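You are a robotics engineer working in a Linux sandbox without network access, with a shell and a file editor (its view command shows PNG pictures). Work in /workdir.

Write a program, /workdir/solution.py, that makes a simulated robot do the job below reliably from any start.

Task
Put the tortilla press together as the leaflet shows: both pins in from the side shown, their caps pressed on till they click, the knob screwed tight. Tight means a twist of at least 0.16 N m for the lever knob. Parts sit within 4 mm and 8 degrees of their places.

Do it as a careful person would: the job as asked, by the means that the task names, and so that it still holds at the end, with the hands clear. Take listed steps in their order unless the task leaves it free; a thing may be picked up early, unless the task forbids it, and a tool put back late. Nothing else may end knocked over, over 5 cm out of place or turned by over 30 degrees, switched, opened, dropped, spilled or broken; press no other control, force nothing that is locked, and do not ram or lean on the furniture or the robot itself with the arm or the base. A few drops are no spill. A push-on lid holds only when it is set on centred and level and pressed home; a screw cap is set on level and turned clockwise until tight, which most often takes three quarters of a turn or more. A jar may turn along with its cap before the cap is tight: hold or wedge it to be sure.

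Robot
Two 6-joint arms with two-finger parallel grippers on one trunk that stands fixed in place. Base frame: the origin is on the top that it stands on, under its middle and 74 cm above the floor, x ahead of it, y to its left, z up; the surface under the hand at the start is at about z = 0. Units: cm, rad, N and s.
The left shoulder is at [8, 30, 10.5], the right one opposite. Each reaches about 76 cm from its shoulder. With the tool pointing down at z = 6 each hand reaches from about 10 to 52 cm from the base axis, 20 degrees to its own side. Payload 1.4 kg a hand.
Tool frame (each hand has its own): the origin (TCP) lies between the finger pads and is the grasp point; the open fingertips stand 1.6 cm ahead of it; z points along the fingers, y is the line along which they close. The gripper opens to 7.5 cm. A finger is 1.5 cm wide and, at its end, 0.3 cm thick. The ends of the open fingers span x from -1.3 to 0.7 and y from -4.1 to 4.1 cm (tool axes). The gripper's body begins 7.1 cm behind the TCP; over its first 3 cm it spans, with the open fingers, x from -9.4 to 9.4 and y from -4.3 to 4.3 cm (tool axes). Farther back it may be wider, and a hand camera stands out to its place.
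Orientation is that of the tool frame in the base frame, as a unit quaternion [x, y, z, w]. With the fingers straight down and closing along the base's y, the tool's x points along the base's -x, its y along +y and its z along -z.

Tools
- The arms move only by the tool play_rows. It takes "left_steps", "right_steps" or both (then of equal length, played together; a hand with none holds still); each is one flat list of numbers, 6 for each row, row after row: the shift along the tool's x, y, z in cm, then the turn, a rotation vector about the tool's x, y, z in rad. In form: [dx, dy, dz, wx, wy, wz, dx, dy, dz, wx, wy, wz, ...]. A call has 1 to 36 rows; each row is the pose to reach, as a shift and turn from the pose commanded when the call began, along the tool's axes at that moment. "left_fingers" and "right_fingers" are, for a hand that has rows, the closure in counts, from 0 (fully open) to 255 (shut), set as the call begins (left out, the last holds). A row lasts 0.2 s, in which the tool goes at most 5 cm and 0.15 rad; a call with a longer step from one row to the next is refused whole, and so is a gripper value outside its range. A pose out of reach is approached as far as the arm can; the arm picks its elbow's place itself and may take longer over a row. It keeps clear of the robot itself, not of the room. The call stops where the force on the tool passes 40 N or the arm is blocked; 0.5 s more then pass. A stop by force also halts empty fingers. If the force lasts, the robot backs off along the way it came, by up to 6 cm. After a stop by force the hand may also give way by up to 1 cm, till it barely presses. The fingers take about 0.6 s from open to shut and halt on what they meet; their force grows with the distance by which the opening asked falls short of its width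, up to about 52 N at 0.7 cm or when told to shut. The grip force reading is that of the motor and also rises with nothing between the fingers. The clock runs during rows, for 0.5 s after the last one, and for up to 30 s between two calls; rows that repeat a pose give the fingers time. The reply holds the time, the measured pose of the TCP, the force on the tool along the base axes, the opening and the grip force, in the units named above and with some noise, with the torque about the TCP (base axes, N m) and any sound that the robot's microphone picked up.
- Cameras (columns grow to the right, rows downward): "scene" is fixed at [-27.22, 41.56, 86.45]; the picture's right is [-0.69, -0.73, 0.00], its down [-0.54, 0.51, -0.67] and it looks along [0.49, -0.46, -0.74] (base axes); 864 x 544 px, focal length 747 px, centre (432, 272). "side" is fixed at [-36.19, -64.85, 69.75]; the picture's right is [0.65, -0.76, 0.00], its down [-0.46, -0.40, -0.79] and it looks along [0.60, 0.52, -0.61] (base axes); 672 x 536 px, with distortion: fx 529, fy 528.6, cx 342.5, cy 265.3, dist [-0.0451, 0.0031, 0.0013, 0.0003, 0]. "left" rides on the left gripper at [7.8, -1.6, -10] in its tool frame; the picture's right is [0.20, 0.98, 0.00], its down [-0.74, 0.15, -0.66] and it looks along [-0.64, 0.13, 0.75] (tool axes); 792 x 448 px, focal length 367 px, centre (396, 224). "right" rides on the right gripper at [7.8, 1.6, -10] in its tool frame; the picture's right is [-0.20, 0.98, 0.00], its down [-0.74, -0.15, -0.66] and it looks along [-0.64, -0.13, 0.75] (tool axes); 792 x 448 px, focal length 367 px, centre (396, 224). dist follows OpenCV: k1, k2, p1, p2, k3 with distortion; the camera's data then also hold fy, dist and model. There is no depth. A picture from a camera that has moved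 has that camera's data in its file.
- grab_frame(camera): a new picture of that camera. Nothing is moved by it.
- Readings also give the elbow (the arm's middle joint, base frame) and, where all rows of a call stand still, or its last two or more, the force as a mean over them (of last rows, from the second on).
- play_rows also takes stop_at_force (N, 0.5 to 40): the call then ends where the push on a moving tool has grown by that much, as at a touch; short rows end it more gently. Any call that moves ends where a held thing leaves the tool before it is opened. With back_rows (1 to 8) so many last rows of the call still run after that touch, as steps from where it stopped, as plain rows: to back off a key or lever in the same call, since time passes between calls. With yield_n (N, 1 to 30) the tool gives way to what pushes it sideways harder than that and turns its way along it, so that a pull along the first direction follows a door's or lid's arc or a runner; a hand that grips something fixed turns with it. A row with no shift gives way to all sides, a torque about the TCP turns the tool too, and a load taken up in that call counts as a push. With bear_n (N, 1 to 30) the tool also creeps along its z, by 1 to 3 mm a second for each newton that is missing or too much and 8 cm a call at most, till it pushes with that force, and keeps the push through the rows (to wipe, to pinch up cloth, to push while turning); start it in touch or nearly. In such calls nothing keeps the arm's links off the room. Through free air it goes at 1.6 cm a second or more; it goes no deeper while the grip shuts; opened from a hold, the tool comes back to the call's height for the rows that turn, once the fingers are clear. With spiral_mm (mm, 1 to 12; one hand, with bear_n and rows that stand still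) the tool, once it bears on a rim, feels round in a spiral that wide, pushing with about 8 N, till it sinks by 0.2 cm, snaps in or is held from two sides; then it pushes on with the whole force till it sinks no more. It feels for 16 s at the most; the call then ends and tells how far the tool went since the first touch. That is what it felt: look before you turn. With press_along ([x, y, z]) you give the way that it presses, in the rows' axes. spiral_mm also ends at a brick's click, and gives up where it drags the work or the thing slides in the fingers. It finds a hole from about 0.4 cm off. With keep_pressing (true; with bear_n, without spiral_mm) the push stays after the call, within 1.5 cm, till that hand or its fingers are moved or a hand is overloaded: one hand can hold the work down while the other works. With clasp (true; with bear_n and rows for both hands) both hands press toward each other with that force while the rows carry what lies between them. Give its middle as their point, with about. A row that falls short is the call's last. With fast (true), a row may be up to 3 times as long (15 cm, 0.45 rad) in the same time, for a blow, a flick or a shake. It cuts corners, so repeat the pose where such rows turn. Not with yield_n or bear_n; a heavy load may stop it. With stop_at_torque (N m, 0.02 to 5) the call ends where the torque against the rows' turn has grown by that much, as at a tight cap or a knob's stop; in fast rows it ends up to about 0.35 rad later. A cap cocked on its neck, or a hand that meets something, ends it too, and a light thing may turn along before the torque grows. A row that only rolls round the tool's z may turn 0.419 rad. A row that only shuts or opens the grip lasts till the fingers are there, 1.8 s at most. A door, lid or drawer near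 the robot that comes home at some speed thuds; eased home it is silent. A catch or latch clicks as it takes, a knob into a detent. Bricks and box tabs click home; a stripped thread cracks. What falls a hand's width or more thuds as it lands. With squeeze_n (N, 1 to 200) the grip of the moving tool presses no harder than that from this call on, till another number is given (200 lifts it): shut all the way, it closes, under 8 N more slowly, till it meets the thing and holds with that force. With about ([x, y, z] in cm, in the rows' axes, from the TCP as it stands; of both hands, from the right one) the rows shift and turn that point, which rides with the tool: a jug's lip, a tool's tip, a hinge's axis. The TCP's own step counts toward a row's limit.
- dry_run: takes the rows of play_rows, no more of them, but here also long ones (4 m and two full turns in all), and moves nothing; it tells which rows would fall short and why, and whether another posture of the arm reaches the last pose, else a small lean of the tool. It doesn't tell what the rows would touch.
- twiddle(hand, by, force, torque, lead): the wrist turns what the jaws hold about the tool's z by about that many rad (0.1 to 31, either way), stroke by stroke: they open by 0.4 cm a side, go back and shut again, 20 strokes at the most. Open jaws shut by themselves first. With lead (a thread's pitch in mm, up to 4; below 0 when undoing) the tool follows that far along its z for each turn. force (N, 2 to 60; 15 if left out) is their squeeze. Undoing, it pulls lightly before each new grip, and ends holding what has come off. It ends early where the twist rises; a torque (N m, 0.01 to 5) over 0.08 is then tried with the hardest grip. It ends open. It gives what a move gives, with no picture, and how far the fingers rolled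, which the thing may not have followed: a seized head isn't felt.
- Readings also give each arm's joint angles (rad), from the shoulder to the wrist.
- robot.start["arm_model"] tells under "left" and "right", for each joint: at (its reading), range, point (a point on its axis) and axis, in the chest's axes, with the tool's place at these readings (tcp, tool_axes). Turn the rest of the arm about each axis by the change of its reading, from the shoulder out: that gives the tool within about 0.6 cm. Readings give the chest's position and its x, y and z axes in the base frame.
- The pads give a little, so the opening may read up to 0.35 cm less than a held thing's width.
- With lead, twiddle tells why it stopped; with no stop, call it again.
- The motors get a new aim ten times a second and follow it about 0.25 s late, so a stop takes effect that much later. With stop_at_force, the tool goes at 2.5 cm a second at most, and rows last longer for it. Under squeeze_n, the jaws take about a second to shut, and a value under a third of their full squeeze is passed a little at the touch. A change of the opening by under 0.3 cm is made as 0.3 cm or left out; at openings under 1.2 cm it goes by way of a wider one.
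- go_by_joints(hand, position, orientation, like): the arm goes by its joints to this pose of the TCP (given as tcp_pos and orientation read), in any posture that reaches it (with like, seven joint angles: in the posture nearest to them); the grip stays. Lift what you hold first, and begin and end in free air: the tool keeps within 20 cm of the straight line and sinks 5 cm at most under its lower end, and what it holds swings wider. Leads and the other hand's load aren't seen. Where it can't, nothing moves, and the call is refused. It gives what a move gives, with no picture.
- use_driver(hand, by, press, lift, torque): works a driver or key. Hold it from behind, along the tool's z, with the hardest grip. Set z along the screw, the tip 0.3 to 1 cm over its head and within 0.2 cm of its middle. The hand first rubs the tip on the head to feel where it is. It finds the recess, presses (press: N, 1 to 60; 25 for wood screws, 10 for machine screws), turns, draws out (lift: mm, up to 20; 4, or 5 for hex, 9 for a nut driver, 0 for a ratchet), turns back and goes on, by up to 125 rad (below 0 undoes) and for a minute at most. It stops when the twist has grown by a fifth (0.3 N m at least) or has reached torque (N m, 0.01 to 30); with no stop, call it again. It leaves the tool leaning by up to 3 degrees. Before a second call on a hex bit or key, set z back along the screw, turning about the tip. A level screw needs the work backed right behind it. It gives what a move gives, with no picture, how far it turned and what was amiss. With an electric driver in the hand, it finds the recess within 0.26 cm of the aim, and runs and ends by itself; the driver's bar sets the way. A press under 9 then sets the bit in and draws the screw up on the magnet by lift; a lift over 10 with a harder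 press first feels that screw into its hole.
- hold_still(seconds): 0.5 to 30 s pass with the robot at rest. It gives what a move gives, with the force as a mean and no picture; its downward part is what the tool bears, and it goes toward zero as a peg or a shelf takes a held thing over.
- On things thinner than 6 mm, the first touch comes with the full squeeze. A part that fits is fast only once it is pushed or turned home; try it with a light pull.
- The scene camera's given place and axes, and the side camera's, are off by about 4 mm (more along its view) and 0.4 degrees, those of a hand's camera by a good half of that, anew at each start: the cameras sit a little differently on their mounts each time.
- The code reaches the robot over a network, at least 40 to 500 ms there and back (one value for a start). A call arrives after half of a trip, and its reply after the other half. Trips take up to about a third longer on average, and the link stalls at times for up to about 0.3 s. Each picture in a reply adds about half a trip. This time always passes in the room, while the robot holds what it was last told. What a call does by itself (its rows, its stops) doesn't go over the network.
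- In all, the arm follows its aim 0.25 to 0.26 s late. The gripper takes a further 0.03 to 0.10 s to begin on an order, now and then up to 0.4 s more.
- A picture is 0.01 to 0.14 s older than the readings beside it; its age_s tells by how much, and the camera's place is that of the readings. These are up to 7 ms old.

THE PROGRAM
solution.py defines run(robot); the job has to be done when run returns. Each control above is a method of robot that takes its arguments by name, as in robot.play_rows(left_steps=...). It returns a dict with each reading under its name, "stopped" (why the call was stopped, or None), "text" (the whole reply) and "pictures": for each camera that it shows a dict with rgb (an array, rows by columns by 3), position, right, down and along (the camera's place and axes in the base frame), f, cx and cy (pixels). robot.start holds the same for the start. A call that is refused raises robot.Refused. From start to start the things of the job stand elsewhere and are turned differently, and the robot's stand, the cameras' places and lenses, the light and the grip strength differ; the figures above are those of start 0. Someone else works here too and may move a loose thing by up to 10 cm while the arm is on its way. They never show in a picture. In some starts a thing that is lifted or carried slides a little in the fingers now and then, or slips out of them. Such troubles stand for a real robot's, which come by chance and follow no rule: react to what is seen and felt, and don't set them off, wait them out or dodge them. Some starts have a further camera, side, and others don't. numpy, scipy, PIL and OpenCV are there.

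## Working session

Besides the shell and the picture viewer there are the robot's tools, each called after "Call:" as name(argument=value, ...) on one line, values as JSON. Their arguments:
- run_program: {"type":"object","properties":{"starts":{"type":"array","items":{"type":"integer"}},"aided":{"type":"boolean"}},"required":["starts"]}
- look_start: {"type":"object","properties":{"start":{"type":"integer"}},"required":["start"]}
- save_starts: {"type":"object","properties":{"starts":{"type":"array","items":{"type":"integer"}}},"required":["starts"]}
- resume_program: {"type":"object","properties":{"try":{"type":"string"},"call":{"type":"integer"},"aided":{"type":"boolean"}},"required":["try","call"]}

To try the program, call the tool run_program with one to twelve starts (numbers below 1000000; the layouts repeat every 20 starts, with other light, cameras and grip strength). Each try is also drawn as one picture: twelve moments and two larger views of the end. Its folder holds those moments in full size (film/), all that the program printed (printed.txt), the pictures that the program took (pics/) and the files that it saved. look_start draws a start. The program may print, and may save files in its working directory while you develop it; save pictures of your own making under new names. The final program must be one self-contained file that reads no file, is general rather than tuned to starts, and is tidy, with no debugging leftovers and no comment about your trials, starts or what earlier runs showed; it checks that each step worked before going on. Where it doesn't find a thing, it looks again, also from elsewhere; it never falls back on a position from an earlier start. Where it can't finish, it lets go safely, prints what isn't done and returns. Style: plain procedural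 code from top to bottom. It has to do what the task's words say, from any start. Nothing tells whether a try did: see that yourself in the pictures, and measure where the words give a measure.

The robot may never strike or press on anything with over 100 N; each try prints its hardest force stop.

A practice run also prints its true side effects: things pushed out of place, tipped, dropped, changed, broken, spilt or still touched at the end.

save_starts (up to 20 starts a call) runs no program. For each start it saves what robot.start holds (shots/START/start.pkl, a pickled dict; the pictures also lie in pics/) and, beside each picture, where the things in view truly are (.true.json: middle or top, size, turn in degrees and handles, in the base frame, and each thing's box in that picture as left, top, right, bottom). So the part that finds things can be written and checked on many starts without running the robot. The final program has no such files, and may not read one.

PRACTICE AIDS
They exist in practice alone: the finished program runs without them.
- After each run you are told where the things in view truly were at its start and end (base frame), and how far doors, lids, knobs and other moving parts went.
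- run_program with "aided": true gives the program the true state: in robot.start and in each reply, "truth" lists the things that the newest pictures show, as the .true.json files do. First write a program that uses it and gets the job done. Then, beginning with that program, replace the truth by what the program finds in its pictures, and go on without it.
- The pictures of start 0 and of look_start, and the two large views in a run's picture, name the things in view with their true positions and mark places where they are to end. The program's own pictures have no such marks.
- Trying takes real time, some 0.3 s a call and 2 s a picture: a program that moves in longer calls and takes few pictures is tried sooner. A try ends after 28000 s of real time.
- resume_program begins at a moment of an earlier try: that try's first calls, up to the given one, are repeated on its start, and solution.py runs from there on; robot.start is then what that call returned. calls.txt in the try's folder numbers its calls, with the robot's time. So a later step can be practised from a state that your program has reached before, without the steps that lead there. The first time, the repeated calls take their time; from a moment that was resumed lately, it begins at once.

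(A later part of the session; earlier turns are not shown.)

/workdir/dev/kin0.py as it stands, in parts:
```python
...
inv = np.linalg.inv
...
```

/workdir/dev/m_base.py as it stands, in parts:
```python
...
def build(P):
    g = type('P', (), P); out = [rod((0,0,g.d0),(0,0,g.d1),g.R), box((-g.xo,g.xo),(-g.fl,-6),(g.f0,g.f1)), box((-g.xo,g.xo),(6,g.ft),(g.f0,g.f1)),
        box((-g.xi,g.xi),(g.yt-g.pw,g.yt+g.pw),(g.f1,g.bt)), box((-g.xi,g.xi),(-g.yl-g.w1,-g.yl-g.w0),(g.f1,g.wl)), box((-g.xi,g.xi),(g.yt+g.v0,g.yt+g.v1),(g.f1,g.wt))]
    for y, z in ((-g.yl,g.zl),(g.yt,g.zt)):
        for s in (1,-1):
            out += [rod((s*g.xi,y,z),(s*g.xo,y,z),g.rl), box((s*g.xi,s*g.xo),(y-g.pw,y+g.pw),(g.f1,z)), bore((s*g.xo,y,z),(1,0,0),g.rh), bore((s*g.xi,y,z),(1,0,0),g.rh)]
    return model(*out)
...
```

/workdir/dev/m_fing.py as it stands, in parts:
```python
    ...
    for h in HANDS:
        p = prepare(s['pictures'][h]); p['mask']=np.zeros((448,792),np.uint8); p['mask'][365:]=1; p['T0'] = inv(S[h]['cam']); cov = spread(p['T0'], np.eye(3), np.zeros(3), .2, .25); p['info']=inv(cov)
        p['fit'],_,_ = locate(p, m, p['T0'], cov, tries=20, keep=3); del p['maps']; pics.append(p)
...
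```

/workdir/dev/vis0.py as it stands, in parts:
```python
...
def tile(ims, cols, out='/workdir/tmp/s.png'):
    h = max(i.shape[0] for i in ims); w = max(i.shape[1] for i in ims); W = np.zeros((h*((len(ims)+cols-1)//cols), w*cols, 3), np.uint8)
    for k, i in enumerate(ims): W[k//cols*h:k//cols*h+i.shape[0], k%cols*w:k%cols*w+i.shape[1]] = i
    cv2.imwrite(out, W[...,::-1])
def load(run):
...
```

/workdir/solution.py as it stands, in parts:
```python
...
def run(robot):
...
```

View /workdir/tmp/s.png

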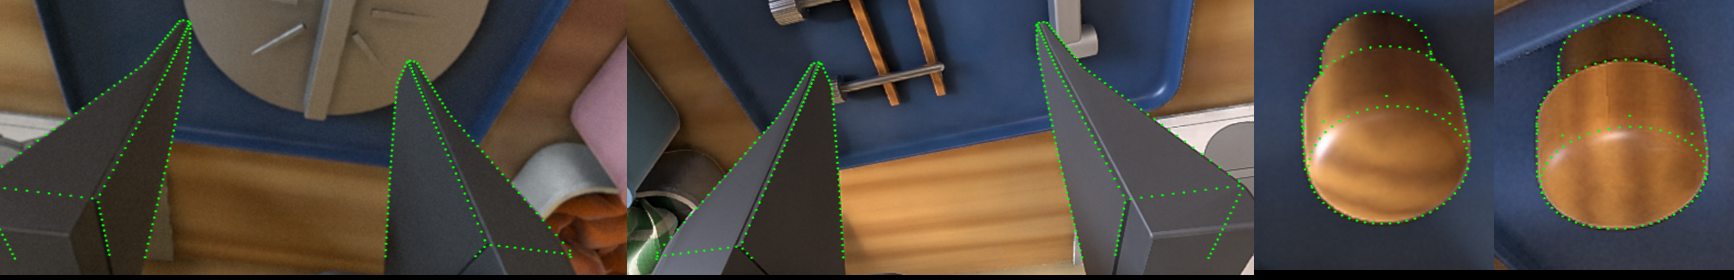

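```bash
mkdir -p /workdir/src && cd /workdir/src && cat > a_geometry.py <<'EOF'
"""Put the tortilla press together in the leaflet's order: plate, pin, cap, lever, pin, cap, knob.

Every part has a solid model whose edges are fitted to the hand cameras' pictures. One Kalman filter
turns these fits into the parts' places and the errors of the arms' readings. While one hand fits a
part, the other one watches. Lengths are in cm, angles in degrees unless they are joint angles.
"""
import itertools

import cv2
import numpy as np
from numpy.linalg import inv, norm
from scipy.spatial import ConvexHull
from scipy.spatial.transform import Rotation

HANDS = ('left', 'right')
OTHER = {'left': 'right', 'right': 'left'}
SIDE = {'left': 1, 'right': -1}
S = {}  # what is known: the robot, its last reply, the arms, the trays, the things and the filter


# ---------------------------------------------------------------- poses

def unit(v):
    v = np.asarray(v, float)
    return v / np.maximum(norm(v, axis=-1, keepdims=True), 1e-12)


def rotm(w):
    return cv2.Rodrigues(np.array(w, float))[0]


def rotv(R):
    return Rotation.from_matrix(R).as_rotvec()


def frame(p=(0, 0, 0), R=np.eye(3)):
    T = np.eye(4)
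    T[:3, :3], T[:3, 3] = R, p
    return T


def shift(x=0., y=0., z=0.):
    return frame((x, y, z))


def turn(x=0., y=0., z=0.):
    return frame(R=rotm(np.radians([x, y, z])))


def apply(T, p):
    return np.asarray(p, float) @ T[:3, :3].T + T[:3, 3]


def diff(A, B):
    """Shift and rotation vector that lead from pose A to pose B, in the outer axes."""
    return np.concatenate([B[:3, 3] - A[:3, 3], rotv(B[:3, :3] @ A[:3, :3].T)])


def moved(T, d):
    return frame(T[:3, 3] + d[:3], rotm(d[3:]) @ T[:3, :3])


def wrap(angle):
    return (angle + 180) % 360 - 180


def heading(T):
    return np.degrees(np.arctan2(T[1, 0], T[0, 0]))


def level(T):
    return frame(T[:3, 3]) @ turn(z=heading(T))


def angle_between(a, b):
    return np.degrees(np.arccos(np.clip(unit(a) @ unit(b), -1, 1)))


def spread(axes, shifts, turns):
    """Covariance of a pose that is uncertain along and about the given axes."""
    A = np.zeros((6, 6))
    A[:3, :3], A[3:, 3:] = axes * shifts, axes * np.radians(turns)
    return A @ A.T


# ---------------------------------------------------------------- solid models
# An edge row holds a point, the edge's direction, the two faces' normals and a weight.

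EDGE_STEP = 0.2


def hull(corners, weight=1.):
    corners = np.array(corners, float)
    shell = ConvexHull(corners)
    sharp, rows = {}, []
    for face, (triangle, neighbours) in enumerate(zip(shell.simplices, shell.neighbors)):
        for k in range(3):
            n1, n2 = shell.equations[face, :3], shell.equations[neighbours[k], :3]
            if n1 @ n2 < 0.95:
                sharp[tuple(sorted(np.delete(triangle, k)))] = n1, n2
    for (i, j), (n1, n2) in sorted(sharp.items()):
        d = corners[j] - corners[i]
        n = int(norm(d) / EDGE_STEP + 0.5)
        rows += [[*(corners[i] + d * (k + 0.5) / n), *d / norm(d), *n1, *n2, weight] for k in range(n)]
    return dict(planes=np.unique(shell.equations.round(6), axis=0), edges=np.array(rows), sides=[])


def box(xs, ys, zs, weight=1.):
    return hull(list(itertools.product(xs, ys, zs)), weight)


def spokes(axis, n):
    u = unit(np.cross(axis, [0.3, 0.5, 0.81]))
    t = np.linspace(0, 2 * np.pi, n, endpoint=False)[:, None]
    return u * np.cos(t) + np.cross(axis, u) * np.sin(t)


def circle(centre, axis, r, weight):
    d = spokes(axis, max(20, int(2 * np.pi * r / EDGE_STEP)))
    return np.c_[centre + r * d, np.cross(axis, d), d, np.tile(axis, (len(d), 1)), np.full(len(d), weight)]


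def rod(p, q, r, r_end=None, rims=(1, 1), weight=1.):
    """A cylinder or cone from p to q; rims are the weights of its two end circles."""
    p, q, r_end = np.array(p, float), np.array(q, float), r_end or r
    axis, n = unit(q - p), 48 if r > 3 else 16
    d = spokes(axis, n)
    normals = unit(d + axis * (r - r_end) / norm(q - p))
    planes = np.r_[np.c_[normals, -((p + r * np.cos(np.pi / n) * d) * normals).sum(1)],
                   [np.r_[-axis, axis @ p], np.r_[axis, -axis @ q]]]
    edges = np.r_[circle(p, -axis, r, rims[0]), circle(q, axis, r_end, rims[1])]
    return dict(planes=planes, edges=edges[edges[:, 12] > 0], sides=[(p, q, r, r_end, weight)])


def bore(centre, axis, r=0.33, weight=2.):
    return dict(planes=None, edges=circle(np.array(centre, float), np.array(axis, float), r, weight), sides=[])


def model(*solids):
    """Join convex solids, leaving out the edges that are buried or lie flush in a face."""
    full = [s for s in solids if s['planes'] is not None]
    planes = np.concatenate([s['planes'] for s in full])
    first = np.cumsum([0] + [len(s['planes']) for s in full[:-1]])
    edges = [s['edges'] for s in solids if s['planes'] is None]
    for k, solid in enumerate(full):
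        e = solid['edges']
        filled = np.zeros(len(e), int)
        for a, b in ((1, -1), (-1, 1), (1, 1)):
            probes = e[:, :3] + 0.05 * (a * e[:, 6:9] + b * e[:, 9:12])
            depth = np.maximum.reduceat(probes @ planes[:, :3].T + planes[:, 3], first, 1)
            filled += (np.delete(depth, k, 1) < 0).any(1)
        edges.append(e[filled % 2 == 0])
    return dict(planes=planes.astype(np.float32), first=first, sides=[x for s in solids for x in s['sides']],
                edges=np.concatenate(edges)[:, [0, 1, 2, 3, 4, 5, 12]])


# Each part's x runs along it and its z is up. On the base, x leads from the low hinge to the tall one;
# the leaflet has the pins go in along +y.
LOW, TALL = (-10.21, 3.36), (10.455, 6.55)  # x and z of the hinge bores
LUG_IN, LUG_OUT = 1.65, 2.65                # the lugs' faces, from the middle
HEAD, PIN_TIP, CAP_HALF = 0.71, 7.39, 0.93  # from the middle of a pin's head and of a cap
STUD, BOSS_TOP, STUD_TOP = -22.15, 0.84, 1.98
TRAY_HALF, TRAY_FLOOR = np.array([17.5, 14.]), 0.4


def base_model():
    solids = [rod((0, 0, 1.52), (0, 0, 2.29), 8.25, rims=(0.4, 0.6)),
              box((-11.8, -6), (-LUG_OUT, LUG_OUT), (1.27, 2.09)), box((6, 12), (-LUG_OUT, LUG_OUT), (1.27, 2.09)),
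              box((9.345, 11.565), (-LUG_IN, LUG_IN), (2.09, 5.6)),
              box((-11.69, -11.24), (-LUG_IN, LUG_IN), (2.09, 3.51)),
              box((11.41, 11.87), (-LUG_IN, LUG_IN), (2.09, 6.7))]
    for (x, z), s in itertools.product((LOW, TALL), (1, -1)):
        solids += [rod((x, s * LUG_IN, z), (x, s * LUG_OUT, z), 1.25, rims=(1.5, 1.5)),
                   box((x - 1.11, x + 1.11), (s * LUG_IN, s * LUG_OUT), (2.09, z)),
                   bore((x, s * LUG_OUT, z), (0, 1, 0)), bore((x, s * LUG_IN, z), (0, 1, 0))]
    return model(*solids)


def plate_model():
    rib = [(x, y, z) for y in (-0.58, 0.58) for x, z in ((-7.1, 0.58), (7.1, 0.58), (-6.2, 3.3), (6.2, 3.3))]
    return model(rod((0, 0, 0), (0, 0, 0.58), 8.25, rims=(0.2, 0.8)), hull(rib, 0.7),
                 box((-10.2, -7), (-1.57, 1.57), (0.55, 1.22)),
                 rod((-10.2, -1.57, 1.05), (-10.2, 1.57, 1.05), 1., rims=(2, 2), weight=2),
                 *[bore((-10.2, y, 1.05), (0, 1, 0)) for y in (-1.57, 1.57)])


def lever_model():
    return model(box((STUD, 0), (-0.7, 0.7), (-0.79, 0.79), 0.6),
                 rod((0, -1.56, 0), (0, 1.56, 0), 0.95, rims=(2, 2), weight=2),
                 rod((STUD, 0, -0.92), (STUD, 0, BOSS_TOP), 1.39, rims=(1.5, 1.5), weight=2),
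                 rod((STUD, 0, BOSS_TOP), (STUD, 0, STUD_TOP), 0.3, rims=(0.5, 0.5)),
                 *[bore((0, y, 0), (0, 1, 0)) for y in (-1.56, 1.56)])


def pin_model():
    return model(rod((-HEAD, 0, 0), (HEAD, 0, 0), 0.85), rod((HEAD, 0, 0), (PIN_TIP - 0.1, 0, 0), 0.29, rims=(0.3, 0.5)))


def cap_model():
    return model(rod((-CAP_HALF, 0, 0), (CAP_HALF, 0, 0), 0.85), bore((CAP_HALF, 0, 0), (1, 0, 0), 0.29, 0.5))


def knob_model():
    return model(rod((0, 0, 0), (0, 0, 1.25), 1.3, rims=(1, 0)), rod((0, 0, 1.25), (0, 0, 1.73), 1.3, 1.8, rims=(0, 0)),
                 rod((0, 0, 1.73), (0, 0, 3.15), 1.8, rims=(0, 0)), bore((0, 0, 1.73), (0, 0, 1), 1.8, 0.5),
                 rod((0, 0, 3.15), (0, 0, 3.35), 1.8, 1.72, rims=(0, 0)), bore((0, 0, 3.35), (0, 0, 1), 1.72, 0.5),
                 rod((0, 0, 3.35), (0, 0, 3.8), 1.72, 0.6, rims=(0, 0)))


def finger_pieces(gap):
    """Corners of the convex pieces of both fingers, in the tool's axes."""
    layers = [(1.6, -0.5, 0.6, 0, 0.3), (-1.22, -2.6, 0.78, 0, 0.64), (-5.5, -6.2, 0.82, 0.25, 2.36)]
    return [[(x, s * (gap / 2 + 0.04 + y), z) for z, x0, x1, y0, y1 in layers[k:k + 2] for x in (x0, x1) for y in (y0, y1)]
            for s in (1, -1) for k in (0, 1)]


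MODELS = dict(base=base_model(), plate=plate_model(), lever=lever_model(), pin=pin_model(), cap=cap_model(),
              knob=knob_model())
OPEN_FINGERS = model(*[hull(piece) for piece in finger_pieces(7.5)])
THINGS = ('base', 'plate', 'lever', 'pin 1', 'pin 2', 'cap 1', 'cap 2', 'knob')
REST_HEIGHT = dict(base=0, plate=0, lever=0.95, pin=0.87, cap=0.85, knob=0)  # of the origin over what it lies on
MIDDLE = dict(base=(0, 0, 2.3), plate=(0, 0, 0.6), lever=(-11, 0, 0), pin=(3, 0, 0), cap=(0, 0, 0), knob=(0, 0, 2))


def kind(name):
    return name.split()[0]


def hidden(shape, eye, points):
    """Which points the shape hides from the eye, both given in the shape's axes."""
    N = shape['planes']
    start = N[:, :3] @ eye.astype(np.float32) + N[:, 3] + np.float32(0.02)
    slope = (points - eye).astype(np.float32) @ N[:, :3].T
    entering = slope < -1e-7
    t = -start / np.where(np.abs(slope) <= 1e-7, np.float32(1e-7), slope)
    enter = np.maximum.reduceat(np.where(entering, t, 0), shape['first'], 1)
    leave = np.minimum.reduceat(np.where(entering, 1, t), shape['first'], 1)
    return (np.maximum(enter, 0) < np.minimum(leave, 1)).any(1)


def distance_to(shape, points):
    """A lower bound on the distance of points from the shape."""
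    return np.maximum.reduceat(points @ shape['planes'][:, :3].T + shape['planes'][:, 3], shape['first'], 1).min(1)


def outline(shape, eye):
    """The shape's edges and the contours of its round sides: rows of point, direction and weight."""
    rows = [shape['edges']]
    for p, q, r, r_end, weight in shape['sides']:
        length = norm(q - p)
        axis = (q - p) / length
        along = (eye - p) @ axis
        out = eye - p - along * axis
        c = (r + (r_end - r) * along / length) / norm(out)
        if abs(c) < 1:
            n = max(1, int(length / EDGE_STEP + 0.5))
            out = out / norm(out)
            across = np.sqrt(1 - c * c) * np.cross(axis, out)
            for d in (c * out + across, c * out - across):
                a, b = p + r * d, q + r_end * d
                side = np.empty((n, 7))
                side[:, :3] = a + (b - a) * (np.arange(n)[:, None] + 0.5) / n
                side[:, 3:6], side[:, 6] = (b - a) / norm(b - a), weight
                rows.append(side)
    return np.concatenate(rows)


EOF
cat > b_state.py <<'EOF'
# ---------------------------------------------------------------- the arms

JOINTS = [0, 1, 3, 4, 5, 6]  # the third of the seven listed joints is fixed


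def tool_reading(reply, hand):
    return frame(reply[hand + '_tcp_pos'], Rotation.from_quat(reply[hand + '_orientation']).as_matrix())


def camera_reading(pic):
    return frame(pic['position'], Rotation.from_matrix(np.c_[pic['right'], pic['down'], pic['along']]).as_matrix())


def chain(hand, q):
    """The tool's pose, and each joint's axis and a point on it, at the joint angles q."""
    arm, R, t, axes, points = S[hand], np.eye(3), np.zeros(3), [], []
    for axis, point, angle in zip(arm['axis'], arm['point'], q - arm['at']):
        axes.append(R @ axis)
        points.append(R @ point + t)
        R = R @ rotm(axis * angle)
        t = points[-1] - R @ point
    return frame(t, R) @ arm['tool'], np.array(axes), np.array(points)


def solve_arm(hand, T, q=None):
    """Joint angles for a tool pose, and their least distance from a limit (negative: out of reach)."""
    arm = S[hand]
    if q is None:
        wrist = apply(T, (-4.4, 0, -16.5)) - arm['point'][0]
        q = np.array([np.arctan2(wrist[1], wrist[0]) * arm['axis'][0][2], 0.2, 1.7, 1.1, 1.57, 0.])
        F, axes, _ = chain(hand, q)
        q[5] = diff(F, T)[3:] @ axes[5]
    q = np.array(q, float)
    for _ in range(20):
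        F, axes, points = chain(hand, q)
        error = diff(F, T)
        if np.abs(error).max() < 1e-4:
            q[5] = (q[5] + np.pi) % (2 * np.pi) - np.pi
            return q, min((q - arm['range'][:, 0]).min(), (arm['range'][:, 1] - q).min(), q[2] - 0.75)
        J = np.hstack([np.cross(axes, F[:3, 3] - points), axes])
        step = np.linalg.solve(J @ J.T + 1e-6 * np.eye(6), J @ error)
        q += step / max(1, np.abs(step).max() / 0.4)
    return q, -1.


def gap(hand):
    return S['reply'][hand + '_finger_gap']


# ---------------------------------------------------------------- the filter
# Per arm: fixed joint offsets, sag of three joints, the camera's mount, and play that changes as the
# joints move. Per thing: a correction to its pose on its parent (the table, a hand or another thing).

ARM_SIGMA = np.r_[np.radians([1.2, 1.5, 1.5, 2.5, 2.5, 3]), [6e-4] * 3, [0.17] * 3, np.radians([0.2] * 3),
                  np.radians([0.15, 0.2, 0.2, 0.3, 0.3, 0.3])]
ARM_SLOT = {'left': 0, 'right': 21}
OFFSETS, SAG, MOUNT, PLAY = np.arange(6), np.arange(6, 9), np.arange(9, 15), np.arange(15, 21)
SLOT = {name: 42 + 6 * k + np.arange(6) for k, name in enumerate(THINGS)}


def begin(robot):
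    start = robot.start
    S.clear()
    S.update(robot=robot, reply=start, things={}, trays={}, x=np.zeros(42 + 6 * len(THINGS)),
             P=np.diag(np.r_[ARM_SIGMA, ARM_SIGMA, np.zeros(6 * len(THINGS))] ** 2))
    chest = frame(start['chest position'], Rotation.from_matrix(np.array(start['chest axes']).T).as_matrix())
    for hand in HANDS:
        arm, tool = start['arm_model'][hand], tool_reading(start, hand)
        pic = start['pictures'].get(hand) or robot.grab_frame(camera=hand)['pictures'][hand]
        S[hand] = dict(at=np.array(arm['at'])[JOINTS], range=np.array(arm['range'])[JOINTS],
                       point=apply(chest, arm['point'])[JOINTS], axis=unit(arm['axis'])[JOINTS] @ chest[:3, :3].T,
                       tool=chest @ frame(arm['tcp'], Rotation.from_matrix(np.array(arm['tool_axes']).T).as_matrix()),
                       camera=inv(tool) @ camera_reading(pic), command=tool, q=np.array(arm['at'])[JOINTS],
                       slack=np.zeros(6), opening=7.5)


def joint_errors(hand, q, x):
    """True minus read joint angles."""
    k = ARM_SLOT[hand]
    T, axes, points = chain(hand, q)
    reach = T[:3, 3] - points[1:4]
    errors = x[k + OFFSETS] + x[k + PLAY]
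    errors[1:4] += x[k + SAG] * (axes[1:4, 1] * reach[:, 0] - axes[1:4, 0] * reach[:, 1] - [30, 25, 0])
    return errors


def tool_pose(hand, x=None):
    """Where the tool truly is."""
    q = S[hand]['q']
    return chain(hand, q + joint_errors(hand, q, S['x'] if x is None else x))[0]


def mount(hand, x=None):
    return moved(S[hand]['camera'], (S['x'] if x is None else x)[ARM_SLOT[hand] + MOUNT])


def joints_for(hand, T, near=None):
    """The joint readings at which the tool truly is at T, and their distance from the limits."""
    q, margin = solve_arm(hand, T, near)
    if margin <= -1:
        return q, margin
    q = q - joint_errors(hand, q - joint_errors(hand, q, S['x']), S['x'])
    limits = S[hand]['range']
    return q, min((q - limits[:, 0]).min(), (limits[:, 1] - q).min(), q[2] - 0.75)


def note_joints(hand, reading):
    """Take in a new reading; the play that was learnt fades as the arm moves."""
    arm = S[hand]
    q = solve_arm(hand, reading, np.array(S['reply'][hand + '_joint angles'])[JOINTS])[0]
    change = np.abs(q - arm['q'])
    keep, k = np.exp(-(change + 0.3 * change.max()) / 0.5), ARM_SLOT[hand] + PLAY
    S['x'][k] *= keep
    S['P'][k, :] *= keep[:, None]
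    S['P'][:, k] *= keep
    S['P'][k, k] += (1 - keep ** 2) * ARM_SIGMA[PLAY] ** 2
    arm['q'] = q


def parent(name):
    return S['things'][name][0] if name in S['things'] else None


def place(name, x=None):
    """The pose of a thing, a hand or the table."""
    x = S['x'] if x is None else x
    if name == 'table':
        return np.eye(4)
    if name in HANDS:
        return tool_pose(name, x)
    on, pose = S['things'][name]
    return place(on, x) @ moved(pose, x[SLOT[name]])


def relative(name, to):
    return inv(place(to)) @ place(name)


def believe(name, on, pose, shifts, turns):
    """Start afresh on a thing: its pose on its parent, uncertain along and about its own axes."""
    k = SLOT[name]
    S['things'][name] = on, pose
    S['x'][k], S['P'][k, :], S['P'][:, k] = 0, 0, 0
    doubt(name, shifts, turns)


def doubt(name, shifts, turns):
    S['P'][np.ix_(SLOT[name], SLOT[name])] += spread(relative(name, parent(name))[:3, :3], shifts, turns)


def predict(pose_of, slots):
    """A pose that depends on the filter's state, its derivative and its covariance."""
    T, J = pose_of(S['x']), np.zeros((6, len(S['x'])))
    for k in slots:
        x = S['x'].copy()
        x[k] += 1e-6
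        J[:, k] = diff(T, pose_of(x)) / 1e-6
    return T, J, J @ S['P'] @ J.T + spread(np.eye(3), 0.012, 0.08)


def correct(pose_of, J, cov, fitted, fitted_cov):
    """Update the filter with a pose that was fitted under the prior cov."""
    K = S['P'] @ J.T @ inv(cov)
    before = pose_of(S['x'])
    step = K @ diff(before, fitted)
    S['x'] += step
    S['x'] += K @ diff(pose_of(S['x']), moved(before, J @ step))
    P = S['P'] - K @ (cov - fitted_cov) @ K.T
    S['P'] = (P + P.T) / 2


def slots_of(name):
    if name == 'table':
        return []
    if name in HANDS:
        return list(ARM_SLOT[name] + np.arange(21))
    return list(SLOT[name]) + slots_of(parent(name))


def held_by(hand):
    return next((name for name in S['things'] if parent(name) == hand), None)


def floor_at(p):
    inside = any((np.abs(apply(inv(T), [p[0], p[1], 0])[:2]) < TRAY_HALF).all() for T in S['trays'].values())
    return TRAY_FLOOR if inside else 0.


def body_balls(hand, q, opening):
    """Balls (x, y, z, radius) that cover the fingers (the first six), the hand and the arm."""
    T, axes, points = chain(hand, q)
    y = opening / 2
    balls = [(x, s * (y + out), z, r) for x, out, z, r in ((0, 0.15, 1, 0.65), (-0.6, 0.3, -0.6, 1.3), (-1.4, 0.7, -3, 2),
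                                                          (-1, 1.2, -5.6, 2), (-4.4, 1.2, -5.8, 2), (-7.6, 1.2, -6.8, 2))
             for s in (1, -1)]
    balls = np.array(balls + [(-4.4, 0, -9.5, 4.8), (-4.4, 0, -13.5, 4.2), (-4.4, 0, -17.5, 3.5),
                              (8.7, -1.8 * SIDE[hand], -11.2, 2), (4, -SIDE[hand], -12.5, 1.5)])
    balls[:, :3] = apply(T, balls[:, :3])
    motor = points[4] + 1.5 * unit(points[4] - apply(T, (-4.4, 0, -16.5)))
    links = [(*(a + (b - a) * t), 4.3) for a, b in (points[1:3], points[2:4]) for t in np.linspace(0.15, 1, 7)]
    return np.vstack([balls, (*motor, 3.8), *links, (*points[2], 6), (*points[1], 5), (*points[0][:2], 3, 4.5)])


EOF
cat > c_vision.py <<'EOF'
# ---------------------------------------------------------------- fitting models to pictures

def project(pic, points):
    return points[..., :2] / np.maximum(points[..., 2:], 0.1) * pic['f'] + [pic['cx'] - 0.5, pic['cy'] - 0.5]


def add_gradients(pic):
    logs = np.log(cv2.GaussianBlur(pic['rgb'].astype(np.float32), (0, 0), 0.8) + 20)
    pic['colour'] = np.dstack([logs.mean(2), 1.2 * (logs[..., 0] - logs[..., 2]), 1.2 * (logs[..., 0] - logs[..., 1])])
    pic['gx'], pic['gy'] = cv2.Scharr(pic['colour'], -1, 1, 0) / 32, cv2.Scharr(pic['colour'], -1, 0, 1) / 32
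    pic['grain'] = 0.012 + 2 * float(np.median(norm(pic['gx'][::3, ::3], axis=2)))
    return pic


def mask_robot(pic):
    """Mark the pixels that show the robot itself."""
    mask, view = np.zeros(pic['rgb'].shape[:2], np.uint8), inv(pic['pose'])
    for hand in HANDS:
        own = hand == pic['camera']
        opening = max(gap(hand), GRIP[kind(held_by(hand))]['width'] - 0.1 if held_by(hand) else 0)
        rack = list(itertools.product((-5, 0.9), (-opening / 2 - 2.5, max(opening / 2 + 2.5, 3.8)), (-5.7, -8)))
        for piece in finger_pieces(opening) + [rack]:
            corners = apply(view @ tool_pose(hand), piece)
            if corners[:, 2].min() > 1:
                rim = cv2.convexHull(project(pic, corners).round().astype(np.int32))
                cv2.fillConvexPoly(mask, rim, 1)
                cv2.polylines(mask, [rim], True, 1, 5 if own else 9)
        if not own:
            q = S[hand]['q']
            for *centre, r in body_balls(hand, q + joint_errors(hand, q, S['x']), opening)[6:]:
                c = apply(view, centre)
                if c[2] > 1.5 * r:
                    cv2.circle(mask, project(pic, c).round().astype(int).tolist(), int(r * pic['f'] / c[2]), 1, -1)
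    pic['mask'] = mask
    pic.pop('maps', None)


def prepare(camera, raw):
    pic = dict(camera=camera, rgb=np.asarray(raw['rgb']), f=raw['f'], cx=raw['cx'], cy=raw['cy'], pose=camera_reading(raw))
    if raw.get('dist') is not None:
        lenses = [np.array([[raw['f'], 0, raw['cx'] - 0.5], [0, fy, raw['cy'] - 0.5], [0, 0, 1]])
                  for fy in (raw.get('fy', raw['f']), raw['f'])]
        pic['rgb'] = cv2.undistort(pic['rgb'], lenses[0], np.array(raw['dist'], float), None, lenses[1])
    if camera in HANDS:
        note_joints(camera, pic['pose'] @ inv(S[camera]['camera']))
        pic['pose'] = tool_pose(camera) @ mount(camera)
    mask_robot(pic)
    return add_gradients(pic)


def snap(camera):
    return prepare(camera, S['robot'].grab_frame(camera=camera)['pictures'][camera])


def edge_strength(gx, gy, nx, ny, grain):
    """How much the colours change across a direction rather than along it, from 0 to 1, and the raw change."""
    across, along = gx * nx + gy * ny, gy * nx - gx * ny
    across, along = [np.sqrt(np.einsum('...k,...k', g, g)) for g in (across, along)]
    return np.maximum(across - along, 0) / (across + grain), across


PAD = 100


def edge_maps(pic):
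    """Blurred edge strength for eight directions, at half size and padded."""
    if 'maps' not in pic:
        layers = []
        for a in np.arange(8, dtype=np.float32) * np.float32(np.pi / 8):
            s = edge_strength(pic['gx'], pic['gy'], np.cos(a), np.sin(a), pic['grain'])[0]
            s[pic['mask'] > 0] = 0
            s = cv2.GaussianBlur(cv2.dilate(s, np.ones((3, 3))), (0, 0), 1.5)[::2, ::2]
            s = s - 0.5 * cv2.blur(s, (15, 15))
            s[pic['mask'][::2, ::2] > 0] = 0.12
            layers.append(s)
        pic['maps'] = np.pad(np.array(layers), ((0, 0), (PAD, PAD), (PAD, PAD)), constant_values=0.12)
    return pic['maps']


def slide_template(maps, uv, normals, weights, reach):
    """The mean edge strength under a template for every shift of up to reach map cells."""
    layers = np.round(np.arctan2(normals[:, 1], normals[:, 0]) * 8 / np.pi).astype(int) % 8
    n = 2 * reach + 1
    corners = np.clip(np.round(uv / 2).astype(int) + PAD - reach, 0, [maps.shape[2] - n, maps.shape[1] - n])
    total = np.zeros((n, n), np.float32)
    for layer, (i, j), w in zip(layers.tolist(), corners.tolist(), (weights / weights.sum()).tolist()):
        total += w * maps[layer, j:j + n, i:i + n]
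    return total


def edges_in_view(pic, shape, T, others=()):
    """The edge rows of a shape at pose T (camera axes) that nothing hides."""
    eye = inv(T)[:3, 3]
    edges = outline(shape, eye)
    points = apply(T, edges[:, :3])
    uv = project(pic, points).round().astype(int)
    height, width = pic['mask'].shape
    ok = (points[:, 2] > 1) & (uv > 3).all(1) & (uv < [width - 4, height - 4]).all(1)
    ok[ok] = pic['mask'][uv[ok, 1], uv[ok, 0]] == 0
    ok[ok] = ~hidden(shape, eye, edges[ok, :3])
    for other, back in others:
        ok[ok] = ~hidden(other, back[:3, 3], apply(back, points[ok]))
    return edges[ok]


def draw_edges(pic, edges, T):
    """Edge points in camera axes and in the picture, with their normals there and their weights."""
    points = apply(T, edges[:, :3])
    uv = project(pic, points)
    along = project(pic, points + 0.01 * edges[:, 3:6] @ T[:3, :3].T) - uv
    weights = edges[:, 6] * np.clip(norm(along, axis=1) * 100 * points[:, 2] / pic['f'], 1e-3, 1)
    return points, uv, unit(along[:, ::-1] * [-1, 1]), weights


def pixel_rates(pic, points, normals, centre):
    """How far edge points move along their normals for a shift of their shape and a turn about centre."""
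    g = np.column_stack([normals, -(normals * points[:, :2]).sum(1) / points[:, 2]]) * pic['f'] / points[:, 2:]
    return np.hstack([g, np.cross(points - centre, g)])


def edge_peaks(pic, uv, normals, reach):
    """Offsets and strengths of the picture's edges along each point's normal."""
    d = np.arange(-reach, reach + 0.1, 0.5)
    nx, ny = normals[:, :1].astype(np.float32), normals[:, 1:].astype(np.float32)
    x, y = (uv[:, :1] + nx * d).astype(np.float32), (uv[:, 1:] + ny * d).astype(np.float32)
    gx, gy = [sum(cv2.remap(pic[g], x + k * ny, y - k * nx, cv2.INTER_CUBIC) for k in (-1.5, 0, 1.5)) / 3 for g in ('gx', 'gy')]
    strength, raw = edge_strength(gx, gy, nx[..., None], ny[..., None], pic['grain'])
    strength *= cv2.remap(pic['mask'], x, y, cv2.INTER_NEAREST) == 0
    a, b, c = raw[:, :-2], raw[:, 1:-1], raw[:, 2:]
    peak = (b > a) & (b >= c)
    return d[1:-1] + peak * 0.25 * (a - c) / np.minimum(a - 2 * b + c, -1e-9), strength[:, 1:-1] * peak


def refine(pic, shape, T, prior, info, others, widths):
    """Pull a pose onto the picture's edges. Gives the pose, how well it matches, and its information."""
    score, H = 0., info
    for width in widths:
        edges = edges_in_view(pic, shape, T, others)
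        if len(edges) < 12:
            return T, 0., info
        _, uv, normals, weights = draw_edges(pic, edges, T)
        offsets, strengths = edge_peaks(pic, uv, normals, int(2.5 * width + 1))
        rows = np.arange(len(uv))
        for _ in range(5):
            points = apply(T, edges[:, :3])
            misses = offsets - ((project(pic, points) - uv) * normals).sum(1)[:, None]
            votes = strengths * np.exp(-0.5 * (misses / width) ** 2)
            best = votes.argmax(1)
            A, w = pixel_rates(pic, points, normals, T[:3, 3]), weights * votes[rows, best] / width ** 2
            H = A.T @ (A * w[:, None]) + info
            T = moved(T, np.linalg.solve(H, A.T @ (w * misses[rows, best]) + info @ diff(T, prior)))
            score = (weights * votes[rows, best]).sum() / (weights.sum() + 3)
    return T, score, H


def locate(pic, shape, prior, cov, others=(), tries=40):
    """The best fit of a shape near a prior pose: rough guesses are slid over the picture, the best refined."""
    rng, info = np.random.default_rng(0), inv(cov)
    edges = edges_in_view(pic, shape, prior, others)
    if len(edges) < 12:
        return prior, 0., info
    edges = edges[rng.permutation(len(edges))[:160]]
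    points, uv, normals, weights = draw_edges(pic, edges, prior)
    middle = np.average(points, 0, weights)
    G = pixel_rates(pic, np.array([middle, middle]), np.eye(2), prior[:3, 3])
    pixel_cov = G @ cov @ G.T
    K = cov @ G.T @ inv(pixel_cov)
    A = pixel_rates(pic, points, normals, prior[:3, 3])
    guesses = [(np.inf, prior)]
    if np.sqrt(((A @ cov) * A).sum(1).max()) > 2.5:
        reach = int(min(PAD - 1, 2 + 1.5 * np.sqrt(pixel_cov.diagonal().max())))
        shifts = 2 * np.dstack(np.meshgrid(*[np.arange(-reach, reach + 1)] * 2))
        cost = 0.003 * ((shifts @ inv(pixel_cov)) * shifts).sum(2)
        for k, d in enumerate(rng.standard_normal((tries, 6)) @ np.linalg.cholesky(cov).T):
            d = (d - K @ G @ d) * (k > 0)
            _, uv, normals, weights = draw_edges(pic, edges, moved(prior, d))
            scores = slide_template(edge_maps(pic), uv, normals, weights, reach) - cost
            best = np.unravel_index(scores.argmax(), scores.shape)
            goal = np.average(uv, 0, weights) + shifts[best]
            for _ in range(3):
                d = d + K @ (goal - np.average(project(pic, apply(moved(prior, d), edges[:, :3])), 0, weights))
            guesses.append((scores[best], moved(prior, d)))
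        guesses.sort(key=lambda guess: -guess[0])

    def merit(fit):
        return fit[1] - 0.003 * diff(prior, fit[0]) @ info @ diff(prior, fit[0])

    best = max((refine(pic, shape, T, prior, info, others, (3.5, 2.2, 1.5)) for _, T in guesses[:6]), key=merit)
    return refine(pic, shape, best[0], prior, info, others, (1.5, 1.5))


def in_the_way(pic, name=None):
    """The known things but one, each with the camera's pose in its axes."""
    return [(MODELS[kind(other)], inv(place(other)) @ pic['pose']) for other in S['things'] if other != name]


GOOD_FIT = dict(base=0.42, plate=0.42, lever=0.42, pin=0.36, cap=0.4, knob=0.36)


def observe(pic, name):
    """Fit a thing in a hand's picture near where it is believed to be, and learn from it if it is there."""
    hand = pic['camera']

    def pose_of(x):
        return inv(tool_pose(hand, x) @ mount(hand, x)) @ place(name, x)

    prior, J, cov = predict(pose_of, set(slots_of(hand) + slots_of(name)))
    loose = np.degrees(np.sqrt(np.trace(cov[3:, 3:]))) > 3
    T, score, H = locate(pic, MODELS[kind(name)], prior, cov, in_the_way(pic, name), 100 if loose else 25)
    surprise = diff(prior, T) @ inv(cov) @ diff(prior, T)
    seen = score > GOOD_FIT[kind(name)] and surprise < 45 and right_colour(pic, kind(name), T)
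    if seen:
        correct(pose_of, J, cov, T, inv(H))
        pic['pose'] = tool_pose(hand) @ mount(hand)
    trace('observe', pic, name, prior, T, score, surprise, seen)
    return score if seen else 0.


def observe_fingers(pic):
    """Learn how the camera sits on its mount from the wide open fingers."""
    hand = pic['camera']

    def pose_of(x):
        return inv(mount(hand, x))

    bare = dict(pic, mask=np.zeros_like(pic['mask']))
    bare.pop('maps', None)
    bare['mask'][int(pic['cy'] + 0.38 * pic['f']):] = 1
    prior, J, cov = predict(pose_of, ARM_SLOT[hand] + MOUNT)
    cov = cov + spread(prior[:3, :3], (0.03, 0.01, 0.06), 0.15)
    T, score, H = locate(bare, OPEN_FINGERS, prior, cov, tries=20)
    if score > 0.4:
        correct(pose_of, J, cov, T, inv(H))
        pic['pose'] = tool_pose(hand) @ mount(hand)
        mask_robot(pic)
    trace('fingers', hand, score, S['x'][ARM_SLOT[hand] + MOUNT])


# ---------------------------------------------------------------- finding things

def colours_at(pic, T, points):
    """Brightness, red over blue and red over green (logarithms) at those of a thing's points that are in view."""
    uv = project(pic, apply(T, points)).round().astype(int)
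    uv = uv[(uv >= 0).all(1) & (uv < pic['mask'].shape[::-1]).all(1)]
    uv = uv[pic['mask'][uv[:, 1], uv[:, 0]] == 0]
    return pic['colour'][uv[:, 1], uv[:, 0]]


def is_red(colours):
    return (colours[..., 2] > 0.6) & (colours[..., 2] > 0.72 * colours[..., 1])


def right_colour(pic, what, T):
    """Caps are red and the knob is brown; the metal parts mirror whatever is near them."""
    if what not in ('cap', 'knob'):
        return True
    cloud = np.array(list(itertools.product((-0.5, 0, 0.5), repeat=3)))
    colours = colours_at(pic, T, cloud * (1 if what == 'cap' else 2) + MIDDLE[what])
    if not len(colours):
        return False
    return np.mean(is_red(colours) if what == 'cap' else (colours[:, 1] > 0.4) & ~is_red(colours)) > 0.55


def top_view(pic, corner, size, z, scale):
    """The picture laid onto the level z: its columns run along x and its rows along y, scale to the cm."""
    x, y = np.meshgrid(*[corner[k] + np.arange(int(size[k] * scale)) / scale for k in (0, 1)])
    points = apply(inv(pic['pose']), np.dstack([x, y, np.full_like(x, z)]))
    uv = project(pic, points).astype(np.float32)
    blur = np.clip(0.4 * pic['f'] / np.median(norm(points, axis=2)) / scale, 0.3, 3)
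    rgb = cv2.remap(cv2.GaussianBlur(pic['rgb'], (0, 0), blur), uv, None, cv2.INTER_LINEAR, borderMode=cv2.BORDER_REPLICATE)
    mask = cv2.remap(pic['mask'], uv, None, cv2.INTER_NEAREST, borderValue=1)
    mask[points[..., 2] < 1] = 1
    return add_gradients(dict(rgb=rgb, mask=mask))


def find_trays(pics):
    """The two dark blue trays: rectangles that are blue inside and have wood round them."""
    corner, size, scale, evidence = np.array([0., -75.]), (70, 150), 2, 0
    for pic in pics:
        top = top_view(pic, corner, size, 1.2, scale)
        warmth = top['colour'][..., 1]
        evidence = evidence + (top['mask'] == 0) * (np.clip(-warmth / 0.2, 0, 1) - np.clip((warmth - 0.45) / 0.2, 0, 1))
    x, y = np.meshgrid(*[np.arange(-25 * scale, 25 * scale + 1) / scale] * 2)
    headings, scores = np.arange(-21, 21.1, 1.5), []
    for a in headings:
        out = (np.abs(apply(turn(z=-a), np.dstack([x, y, 0 * x]))[..., :2]) - TRAY_HALF).max(2)
        kernel = np.select([out < -2, out < 0, out < 2], [0.2, 1, -0.7], 0)
        scores.append(cv2.filter2D(evidence.astype(np.float32), -1, kernel / np.abs(kernel).sum() / len(pics)))
    scores, found = np.array(scores), []
    for _ in HANDS:
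        k, j, i = np.unravel_index(scores.argmax(), scores.shape)
        if scores[k, j, i] < 0.15:
            return False
        found.append(shift(*(corner + np.array([i, j]) / scale)) @ turn(z=headings[k]))
        scores[:, max(0, j - 40 * scale):j + 40 * scale] = -1
    S['trays'] = dict(zip(HANDS, sorted(found, key=lambda T: -T[1, 3])))
    return True


SEARCH = dict(base=(5, 6), plate=(5, 6), lever=(5, 4), pin=(12, 6), cap=(16, 15), knob=(10, 360))  # scale, heading step


def lying(what, x, y, a):
    """The pose of a thing that lies with its middle over x, y."""
    return shift(x, y, floor_at((x, y)) * (what != 'base') + REST_HEIGHT[what]) @ turn(z=a) @ shift(-MIDDLE[what][0])


def sweep(pic, what, centre, half):
    """Rough places of a lying thing within half of centre: its outline is slid over a top view at every heading."""
    (scale, step), shape, eye = SEARCH[what], MODELS[what], pic['pose'][:3, 3]
    cells = np.ceil(np.array(half) / (0.25 * eye[2] + 2)).astype(int)
    cell = np.array(half) / cells
    rim = norm(shape['edges'][:, :3] - MIDDLE[what], axis=1).max() + 1.5
    corner, z = np.array(centre[:2]) - half - rim, apply(lying(what, *centre[:2], 0), MIDDLE[what])[2]
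    top = top_view(pic, corner, 2 * (np.array(half) + rim), z, scale)
    maps, reach, found = edge_maps(top), int(cell.max() * scale / 2) + 1, []
    for index in np.ndindex(*cells):
        middle = corner + rim + (2 * np.array(index) + 1) * cell
        (i0, j0), (i1, j1) = ((middle + np.outer((-1, 1), cell) - corner) * scale).astype(int)
        if top['mask'][j0:j1 + 1, i0:i1 + 1].all():
            continue
        for a in range(0, 360, step):
            T = lying(what, *middle, a)
            local_eye = apply(inv(T), eye)
            edges = outline(shape, local_eye)
            edges = edges[::len(edges) // 300 + 1]
            edges = edges[~hidden(shape, local_eye, edges[:, :3])]
            rays = apply(T, np.array([edges[:, :3], edges[:, :3] + 0.01 * edges[:, 3:6]])) - eye
            uv, ahead = (eye[:2] + rays[..., :2] * (z - eye[2]) / rays[..., 2:] - corner) * scale
            weights = edges[:, 6] * np.clip(norm(ahead - uv, axis=1) * 100 / scale, 1e-3, 1)
            scores = slide_template(maps, uv, (ahead - uv)[:, ::-1] * [-1, 1], weights, reach)
            for _ in range(2):
                j, i = np.unravel_index(scores.argmax(), scores.shape)
                found.append((scores[j, i], *(middle + (np.array([i, j]) - reach) * 2 / scale), a))
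                cv2.circle(scores, (int(i), int(j)), scale, -1, -1)
    distinct = []
    for _, x, y, a in sorted(found, reverse=True):
        if len(distinct) < 8 and all(np.hypot(x - u, y - v) > 1.5 or abs(wrap(a - b)) > 25 for u, v, b in distinct):
            distinct.append((x, y, a))
    return distinct


def red_spots(pic, centre, half):
    """The middles of red patches of a cap's size."""
    corner, scale = np.array(centre[:2]) - half, 6
    top = top_view(pic, corner, 2 * np.array(half), 1.2, scale)
    red = (is_red(top['colour']) & (top['mask'] == 0)).astype(np.uint8)
    _, _, stats, middles = cv2.connectedComponentsWithStats(cv2.morphologyEx(red, cv2.MORPH_CLOSE, np.ones((3, 3))))
    return [corner + m / scale for m, area in zip(middles[1:], stats[1:, cv2.CC_STAT_AREA] / scale ** 2) if 1 < area < 9]


def search(pic, what, centre, half):
    """Fits (score, pose) of a lying thing within half of centre, the best first."""
    if what == 'cap':
        rough = [guess for spot in red_spots(pic, centre, half)[:6] for guess in sweep(pic, what, spot, (0.6, 0.6))[:4]]
    else:
        rough = sweep(pic, what, centre, half)
    view, shape, fits = inv(pic['pose']), MODELS[what], []
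    height, tilt = (0.7, 3) if pic['camera'] in HANDS else (0.2, 0.5)
    for x, y, a in rough:
        prior = view @ lying(what, x, y, a)
        info = inv(spread(prior[:3, :3], (1, 1, height), (tilt, tilt, 8)))
        T, score, _ = refine(pic, shape, prior, prior, info, (), (5, 3.5, 2.2, 1.5) if pic['camera'] in HANDS else (2.2, 1.5, 1))
        every = outline(shape, inv(T)[:3, 3])
        share = len(edges_in_view(pic, shape, T)) / max(1, (~hidden(shape, inv(T)[:3, 3], every[:, :3])).sum())
        if right_colour(pic, what, T):
            ray = pic['pose'][:3, :3] @ apply(T, MIDDLE[what])
            z = apply(lying(what, x, y, a), MIDDLE[what])[2]
            x, y, _ = pic['pose'][:3, 3] + ray * (z - pic['pose'][2, 3]) / ray[2]
            fits.append((score * min(1, 0.4 + share), lying(what, x, y, heading(pic['pose'] @ T))))
    return sorted(fits, key=lambda fit: -fit[0])


EOF
cat > ../build.py <<'EOF'
"""python3 build.py [final] : joins src/*.py into dev/main.py; 'final' writes the clean solution.py, else the dev wrapper"""
import glob, sys, re, ast
src = ''.join(open(f).read() for f in sorted(glob.glob('/workdir/src/*.py'))).rstrip()+'\n'
open('/workdir/dev/main.py','w').write(src + '\n\ndef trace(*a):\n    pass\n')
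if 'final' in sys.argv:
    lines = src.split('\n'); drop = set()
    for n in ast.walk(ast.parse(src)):
        if isinstance(n, ast.Expr) and isinstance(n.value, ast.Call) and getattr(n.value.func, 'id', '') == 'trace': drop |= set(range(n.lineno-1, n.end_lineno))
    out = '\n'.join(l for i, l in enumerate(lines) if i not in drop); ast.parse(out)
    open('/workdir/solution.py','w').write(out)
elif 'dev' in sys.argv:
    open('/workdir/solution.py','w').write("import sys; sys.path.insert(0, '/workdir/dev')\nimport wrapper\ndef run(robot): wrapper.run(robot, %s)\n" % ', '.join(sys.argv[2:]))
EOF
cd .. && python3 build.py && cat > dev/t_find.py <<'EOF'
import pickle, json, time, types, sys
from main import *
np.set_printoptions(precision=1, suppress=True)
NAMES = {'base':'press base','plate':'upper press plate','lever':'press lever','pin':'hinge pin','cap':'pin cap','knob':'lever knob'}
def truepose(what, t):
    a = t['yaw']+{'pin':192,'cap':-262}.get(what,90); c = t['centre']
    return shift(c[0],c[1],c[2])@turn(z=a)@shift(*{'base':(-.1,0,-3.9),'plate':(1.475,0,-1.65),'lever':(11.3,0,-.52),'pin':(-3.34,0,0),'cap':(0,0,0),'knob':(0,0,-1.9)}[what])
if __name__=='__main__':
  for n in map(int, sys.argv[1:]):
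    s = pickle.load(open(f'../shots/{n}/start.pkl','rb')); begin(types.SimpleNamespace(start=s)); th = {}
    for c in s['pictures']:
        for t in json.load(open(f'../shots/{n}/pics/000_{c}.true.json'))['things']: th[(t['name'],tuple(t['centre']))] = t
    tr = lambda name: [t for t in th.values() if t['name']==name]
    pic = prepare('scene', s['pictures']['scene']); out = [f'{n}', str(find_trays([pic]))]
    for h, nm in zip(HANDS, ('blue plate tray','blue lever tray')): t = tr(nm)[0]; out.append('%.1f/%.0f' % (norm(S['trays'][h][:2,3]-t['centre'][:2]), wrap(heading(S['trays'][h])-t['yaw']-90)))
    L, R = S['trays']['left'][:2,3], S['trays']['right'][:2,3]
    for what, c, half in (('base',(L+R)/2-[3,0],(16,10)),('plate',L,(12,9)),('lever',R,(9,13)),('pin',R,(16,13)),('cap',L,(17,14)),('knob',R,(17,13))):
        t0 = time.time(); F = search(pic, what, c, half); o = f'| {what} {time.time()-t0:.1f}s'
        for sc, T in F[:3 if what=='pin' else 1 if what=='cap' else 2]:
            e = min((norm(apply(T,MIDDLE[what])-apply(truepose(what,t),MIDDLE[what])), abs(wrap(heading(T)-heading(truepose(what,t))))*(what not in('knob','cap'))) for t in tr(NAMES[what]))
            o += ' %.2f%s' % (sc, '+' if e[0]<2.5 and e[1]<10 else '-')
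        out.append(o)
    print(*out)
EOF
cd dev; export OMP_NUM_THREADS=1; (python3 t_find.py 0 1 2 3 4 5 6 7 8 9 > ../tmp/a.txt 2>&1 &  python3 t_find.py 10 11 12 13 14 15 16 17 18 19 > ../tmp/b.txt 2>&1; wait); cat ../tmp/a.txt ../tmp/b.txt
```

```text
0 True 1.7/0 2.5/0 | base 0.6s 0.57+ 0.33- | plate 0.3s 0.49+ 0.34- | lever 0.3s 0.59+ 0.35- | pin 0.4s 0.48+ 0.48+ 0.41- | cap 0.1s 0.62+ | knob 0.1s
1 True 0.2/-0 0.3/0 | base 0.5s 0.47+ 0.46+ | plate 0.3s 0.65+ 0.44- | lever 0.3s 0.55+ 0.42- | pin 0.4s 0.52+ 0.48+ 0.42- | cap 0.1s 0.57+ | knob 0.1s 0.55+ 0.24+
2 True 2.0/-2 1.1/-2 | base 0.6s 0.36+ 0.24- | plate 0.3s 0.51+ 0.42- | lever 0.3s 0.51+ 0.38- | pin 0.4s 0.57+ 0.57+ 0.54- | cap 0.1s 0.60+ | knob 0.1s 0.64+
3 True 1.0/-2 0.1/0 | base 0.5s 0.53+ 0.31- | plate 0.3s 0.58+ 0.43- | lever 0.4s 0.68+ 0.48- | pin 0.4s 0.52+ 0.51+ 0.47- | cap 0.1s 0.66+ | knob 0.1s 0.62+
4 True 0.7/-2 1.2/-2 | base 0.6s 0.54+ 0.30- | plate 0.3s 0.50+ 0.35- | lever 0.3s 0.65+ 0.46- | pin 0.4s 0.54+ 0.51+ 0.48- | cap 0.1s 0.63+ | knob 0.1s 0.19-
5 True 0.2/0 0.9/0 | base 0.4s 0.54+ 0.36- | plate 0.2s 0.59+ 0.44- | lever 0.2s 0.51+ 0.34- | pin 0.3s 0.47+ 0.37- 0.34- | cap 0.1s 0.56+ | knob 0.1s
6 True 1.6/2 0.4/1 | base 0.4s 0.53+ 0.31- | plate 0.2s 0.57+ 0.51- | lever 0.2s 0.67+ 0.44- | pin 0.3s 0.40- 0.31- 0.29- | cap 0.1s 0.68+ | knob 0.1s
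7 True 1.2/2 1.0/2 | base 0.4s 0.52+ 0.28+ | plate 0.2s 0.57+ 0.51- | lever 0.2s 0.28- 0.25- | pin 0.3s 0.61- 0.57+ 0.48- | cap 0.1s 0.59+ | knob 0.1s 0.64+
8 True 2.1/0 1.1/0 | base 0.3s 0.45+ 0.27- | plate 0.2s 0.53+ 0.43- | lever 0.2s 0.64+ 0.48- | pin 0.3s 0.56+ 0.56- 0.56+ | cap 0.1s 0.63+ | knob 0.1s 0.62+
9 True 0.5/2 0.4/0 | base 0.5s 0.52+ 0.52+ | plate 0.4s 0.64+ 0.46- | lever 0.3s 0.62+ 0.41- | pin 0.3s 0.64+ 0.57+ 0.46- | cap 0.1s 0.64+ | knob 0.1s 0.69+
10 True 1.0/2 0.5/0 | base 0.6s 0.55+ 0.28- | plate 0.3s 0.47+ 0.38- | lever 0.3s 0.57+ 0.57+ | pin 0.4s 0.51+ 0.38- 0.30- | cap 0.1s 0.64+ | knob 0.1s
11 True 0.7/2 0.4/2 | base 0.6s 0.48+ 0.30- | plate 0.3s 0.51+ 0.41- | lever 0.3s 0.62+ 0.44- | pin 0.4s 0.56+ 0.54+ 0.47- | cap 0.1s 0.57+ | knob 0.1s 0.54+
12 True 0.6/-2 1.2/0 | base 0.5s 0.55+ 0.42- | plate 0.3s 0.63+ 0.48- | lever 0.3s 0.65+ 0.51- | pin 0.4s 0.60+ 0.57+ 0.39- | cap 0.1s 0.67+ | knob 0.1s 0.66+
13 True 0.5/2 0.3/0 | base 0.6s 0.59+ 0.33- | plate 0.3s 0.50+ 0.50+ | lever 0.4s 0.64+ 0.49- | pin 0.4s 0.58+ 0.56+ 0.46- | cap 0.1s 0.64+ | knob 0.1s 0.63+ 0.22+
14 True 1.5/0 0.6/2 | base 0.5s 0.47+ 0.32+ | plate 0.2s 0.53+ 0.45- | lever 0.2s 0.63+ 0.50- | pin 0.3s 0.58+ 0.55+ 0.45- | cap 0.1s 0.60+ | knob 0.1s 0.69+
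15 True 1.9/2 0.4/0 | base 0.4s 0.56+ 0.26- | plate 0.2s 0.55+ 0.50+ | lever 0.2s 0.29- 0.29- | pin 0.3s 0.55+ 0.53+ 0.43- | cap 0.1s 0.68+ | knob 0.1s
16 True 0.9/2 0.8/0 | base 0.4s 0.58+ 0.25- | plate 0.3s 0.60+ 0.41- | lever 0.3s 0.30- 0.26- | pin 0.3s 0.62+ 0.61- 0.56+ | cap 0.1s 0.62+ | knob 0.1s
17 True 1.2/0 0.5/2 | base 0.4s 0.53+ 0.26- | plate 0.3s 0.63+ 0.43- | lever 0.3s 0.64+ 0.45- | pin 0.3s 0.57+ 0.56+ 0.45- | cap 0.1s 0.57+ | knob 0.1s 0.64+
18 True 0.2/0 1.1/-2 | base 0.4s 0.53+ 0.28- | plate 0.2s 0.70+ 0.47- | lever 0.2s 0.62+ 0.38- | pin 0.3s 0.57+ 0.52- 0.49- | cap 0.1s 0.52+ | knob 0.1s
19 True 2.0/2 2.0/-0 | base 0.4s 0.54+ 0.35- | plate 0.2s 0.55+ 0.48- | lever 0.2s 0.36- 0.33+ | pin 0.3s 0.59+ 0.53+ 0.47- | cap 0.1s 0.57+ | knob 0.1s 0.58+
```

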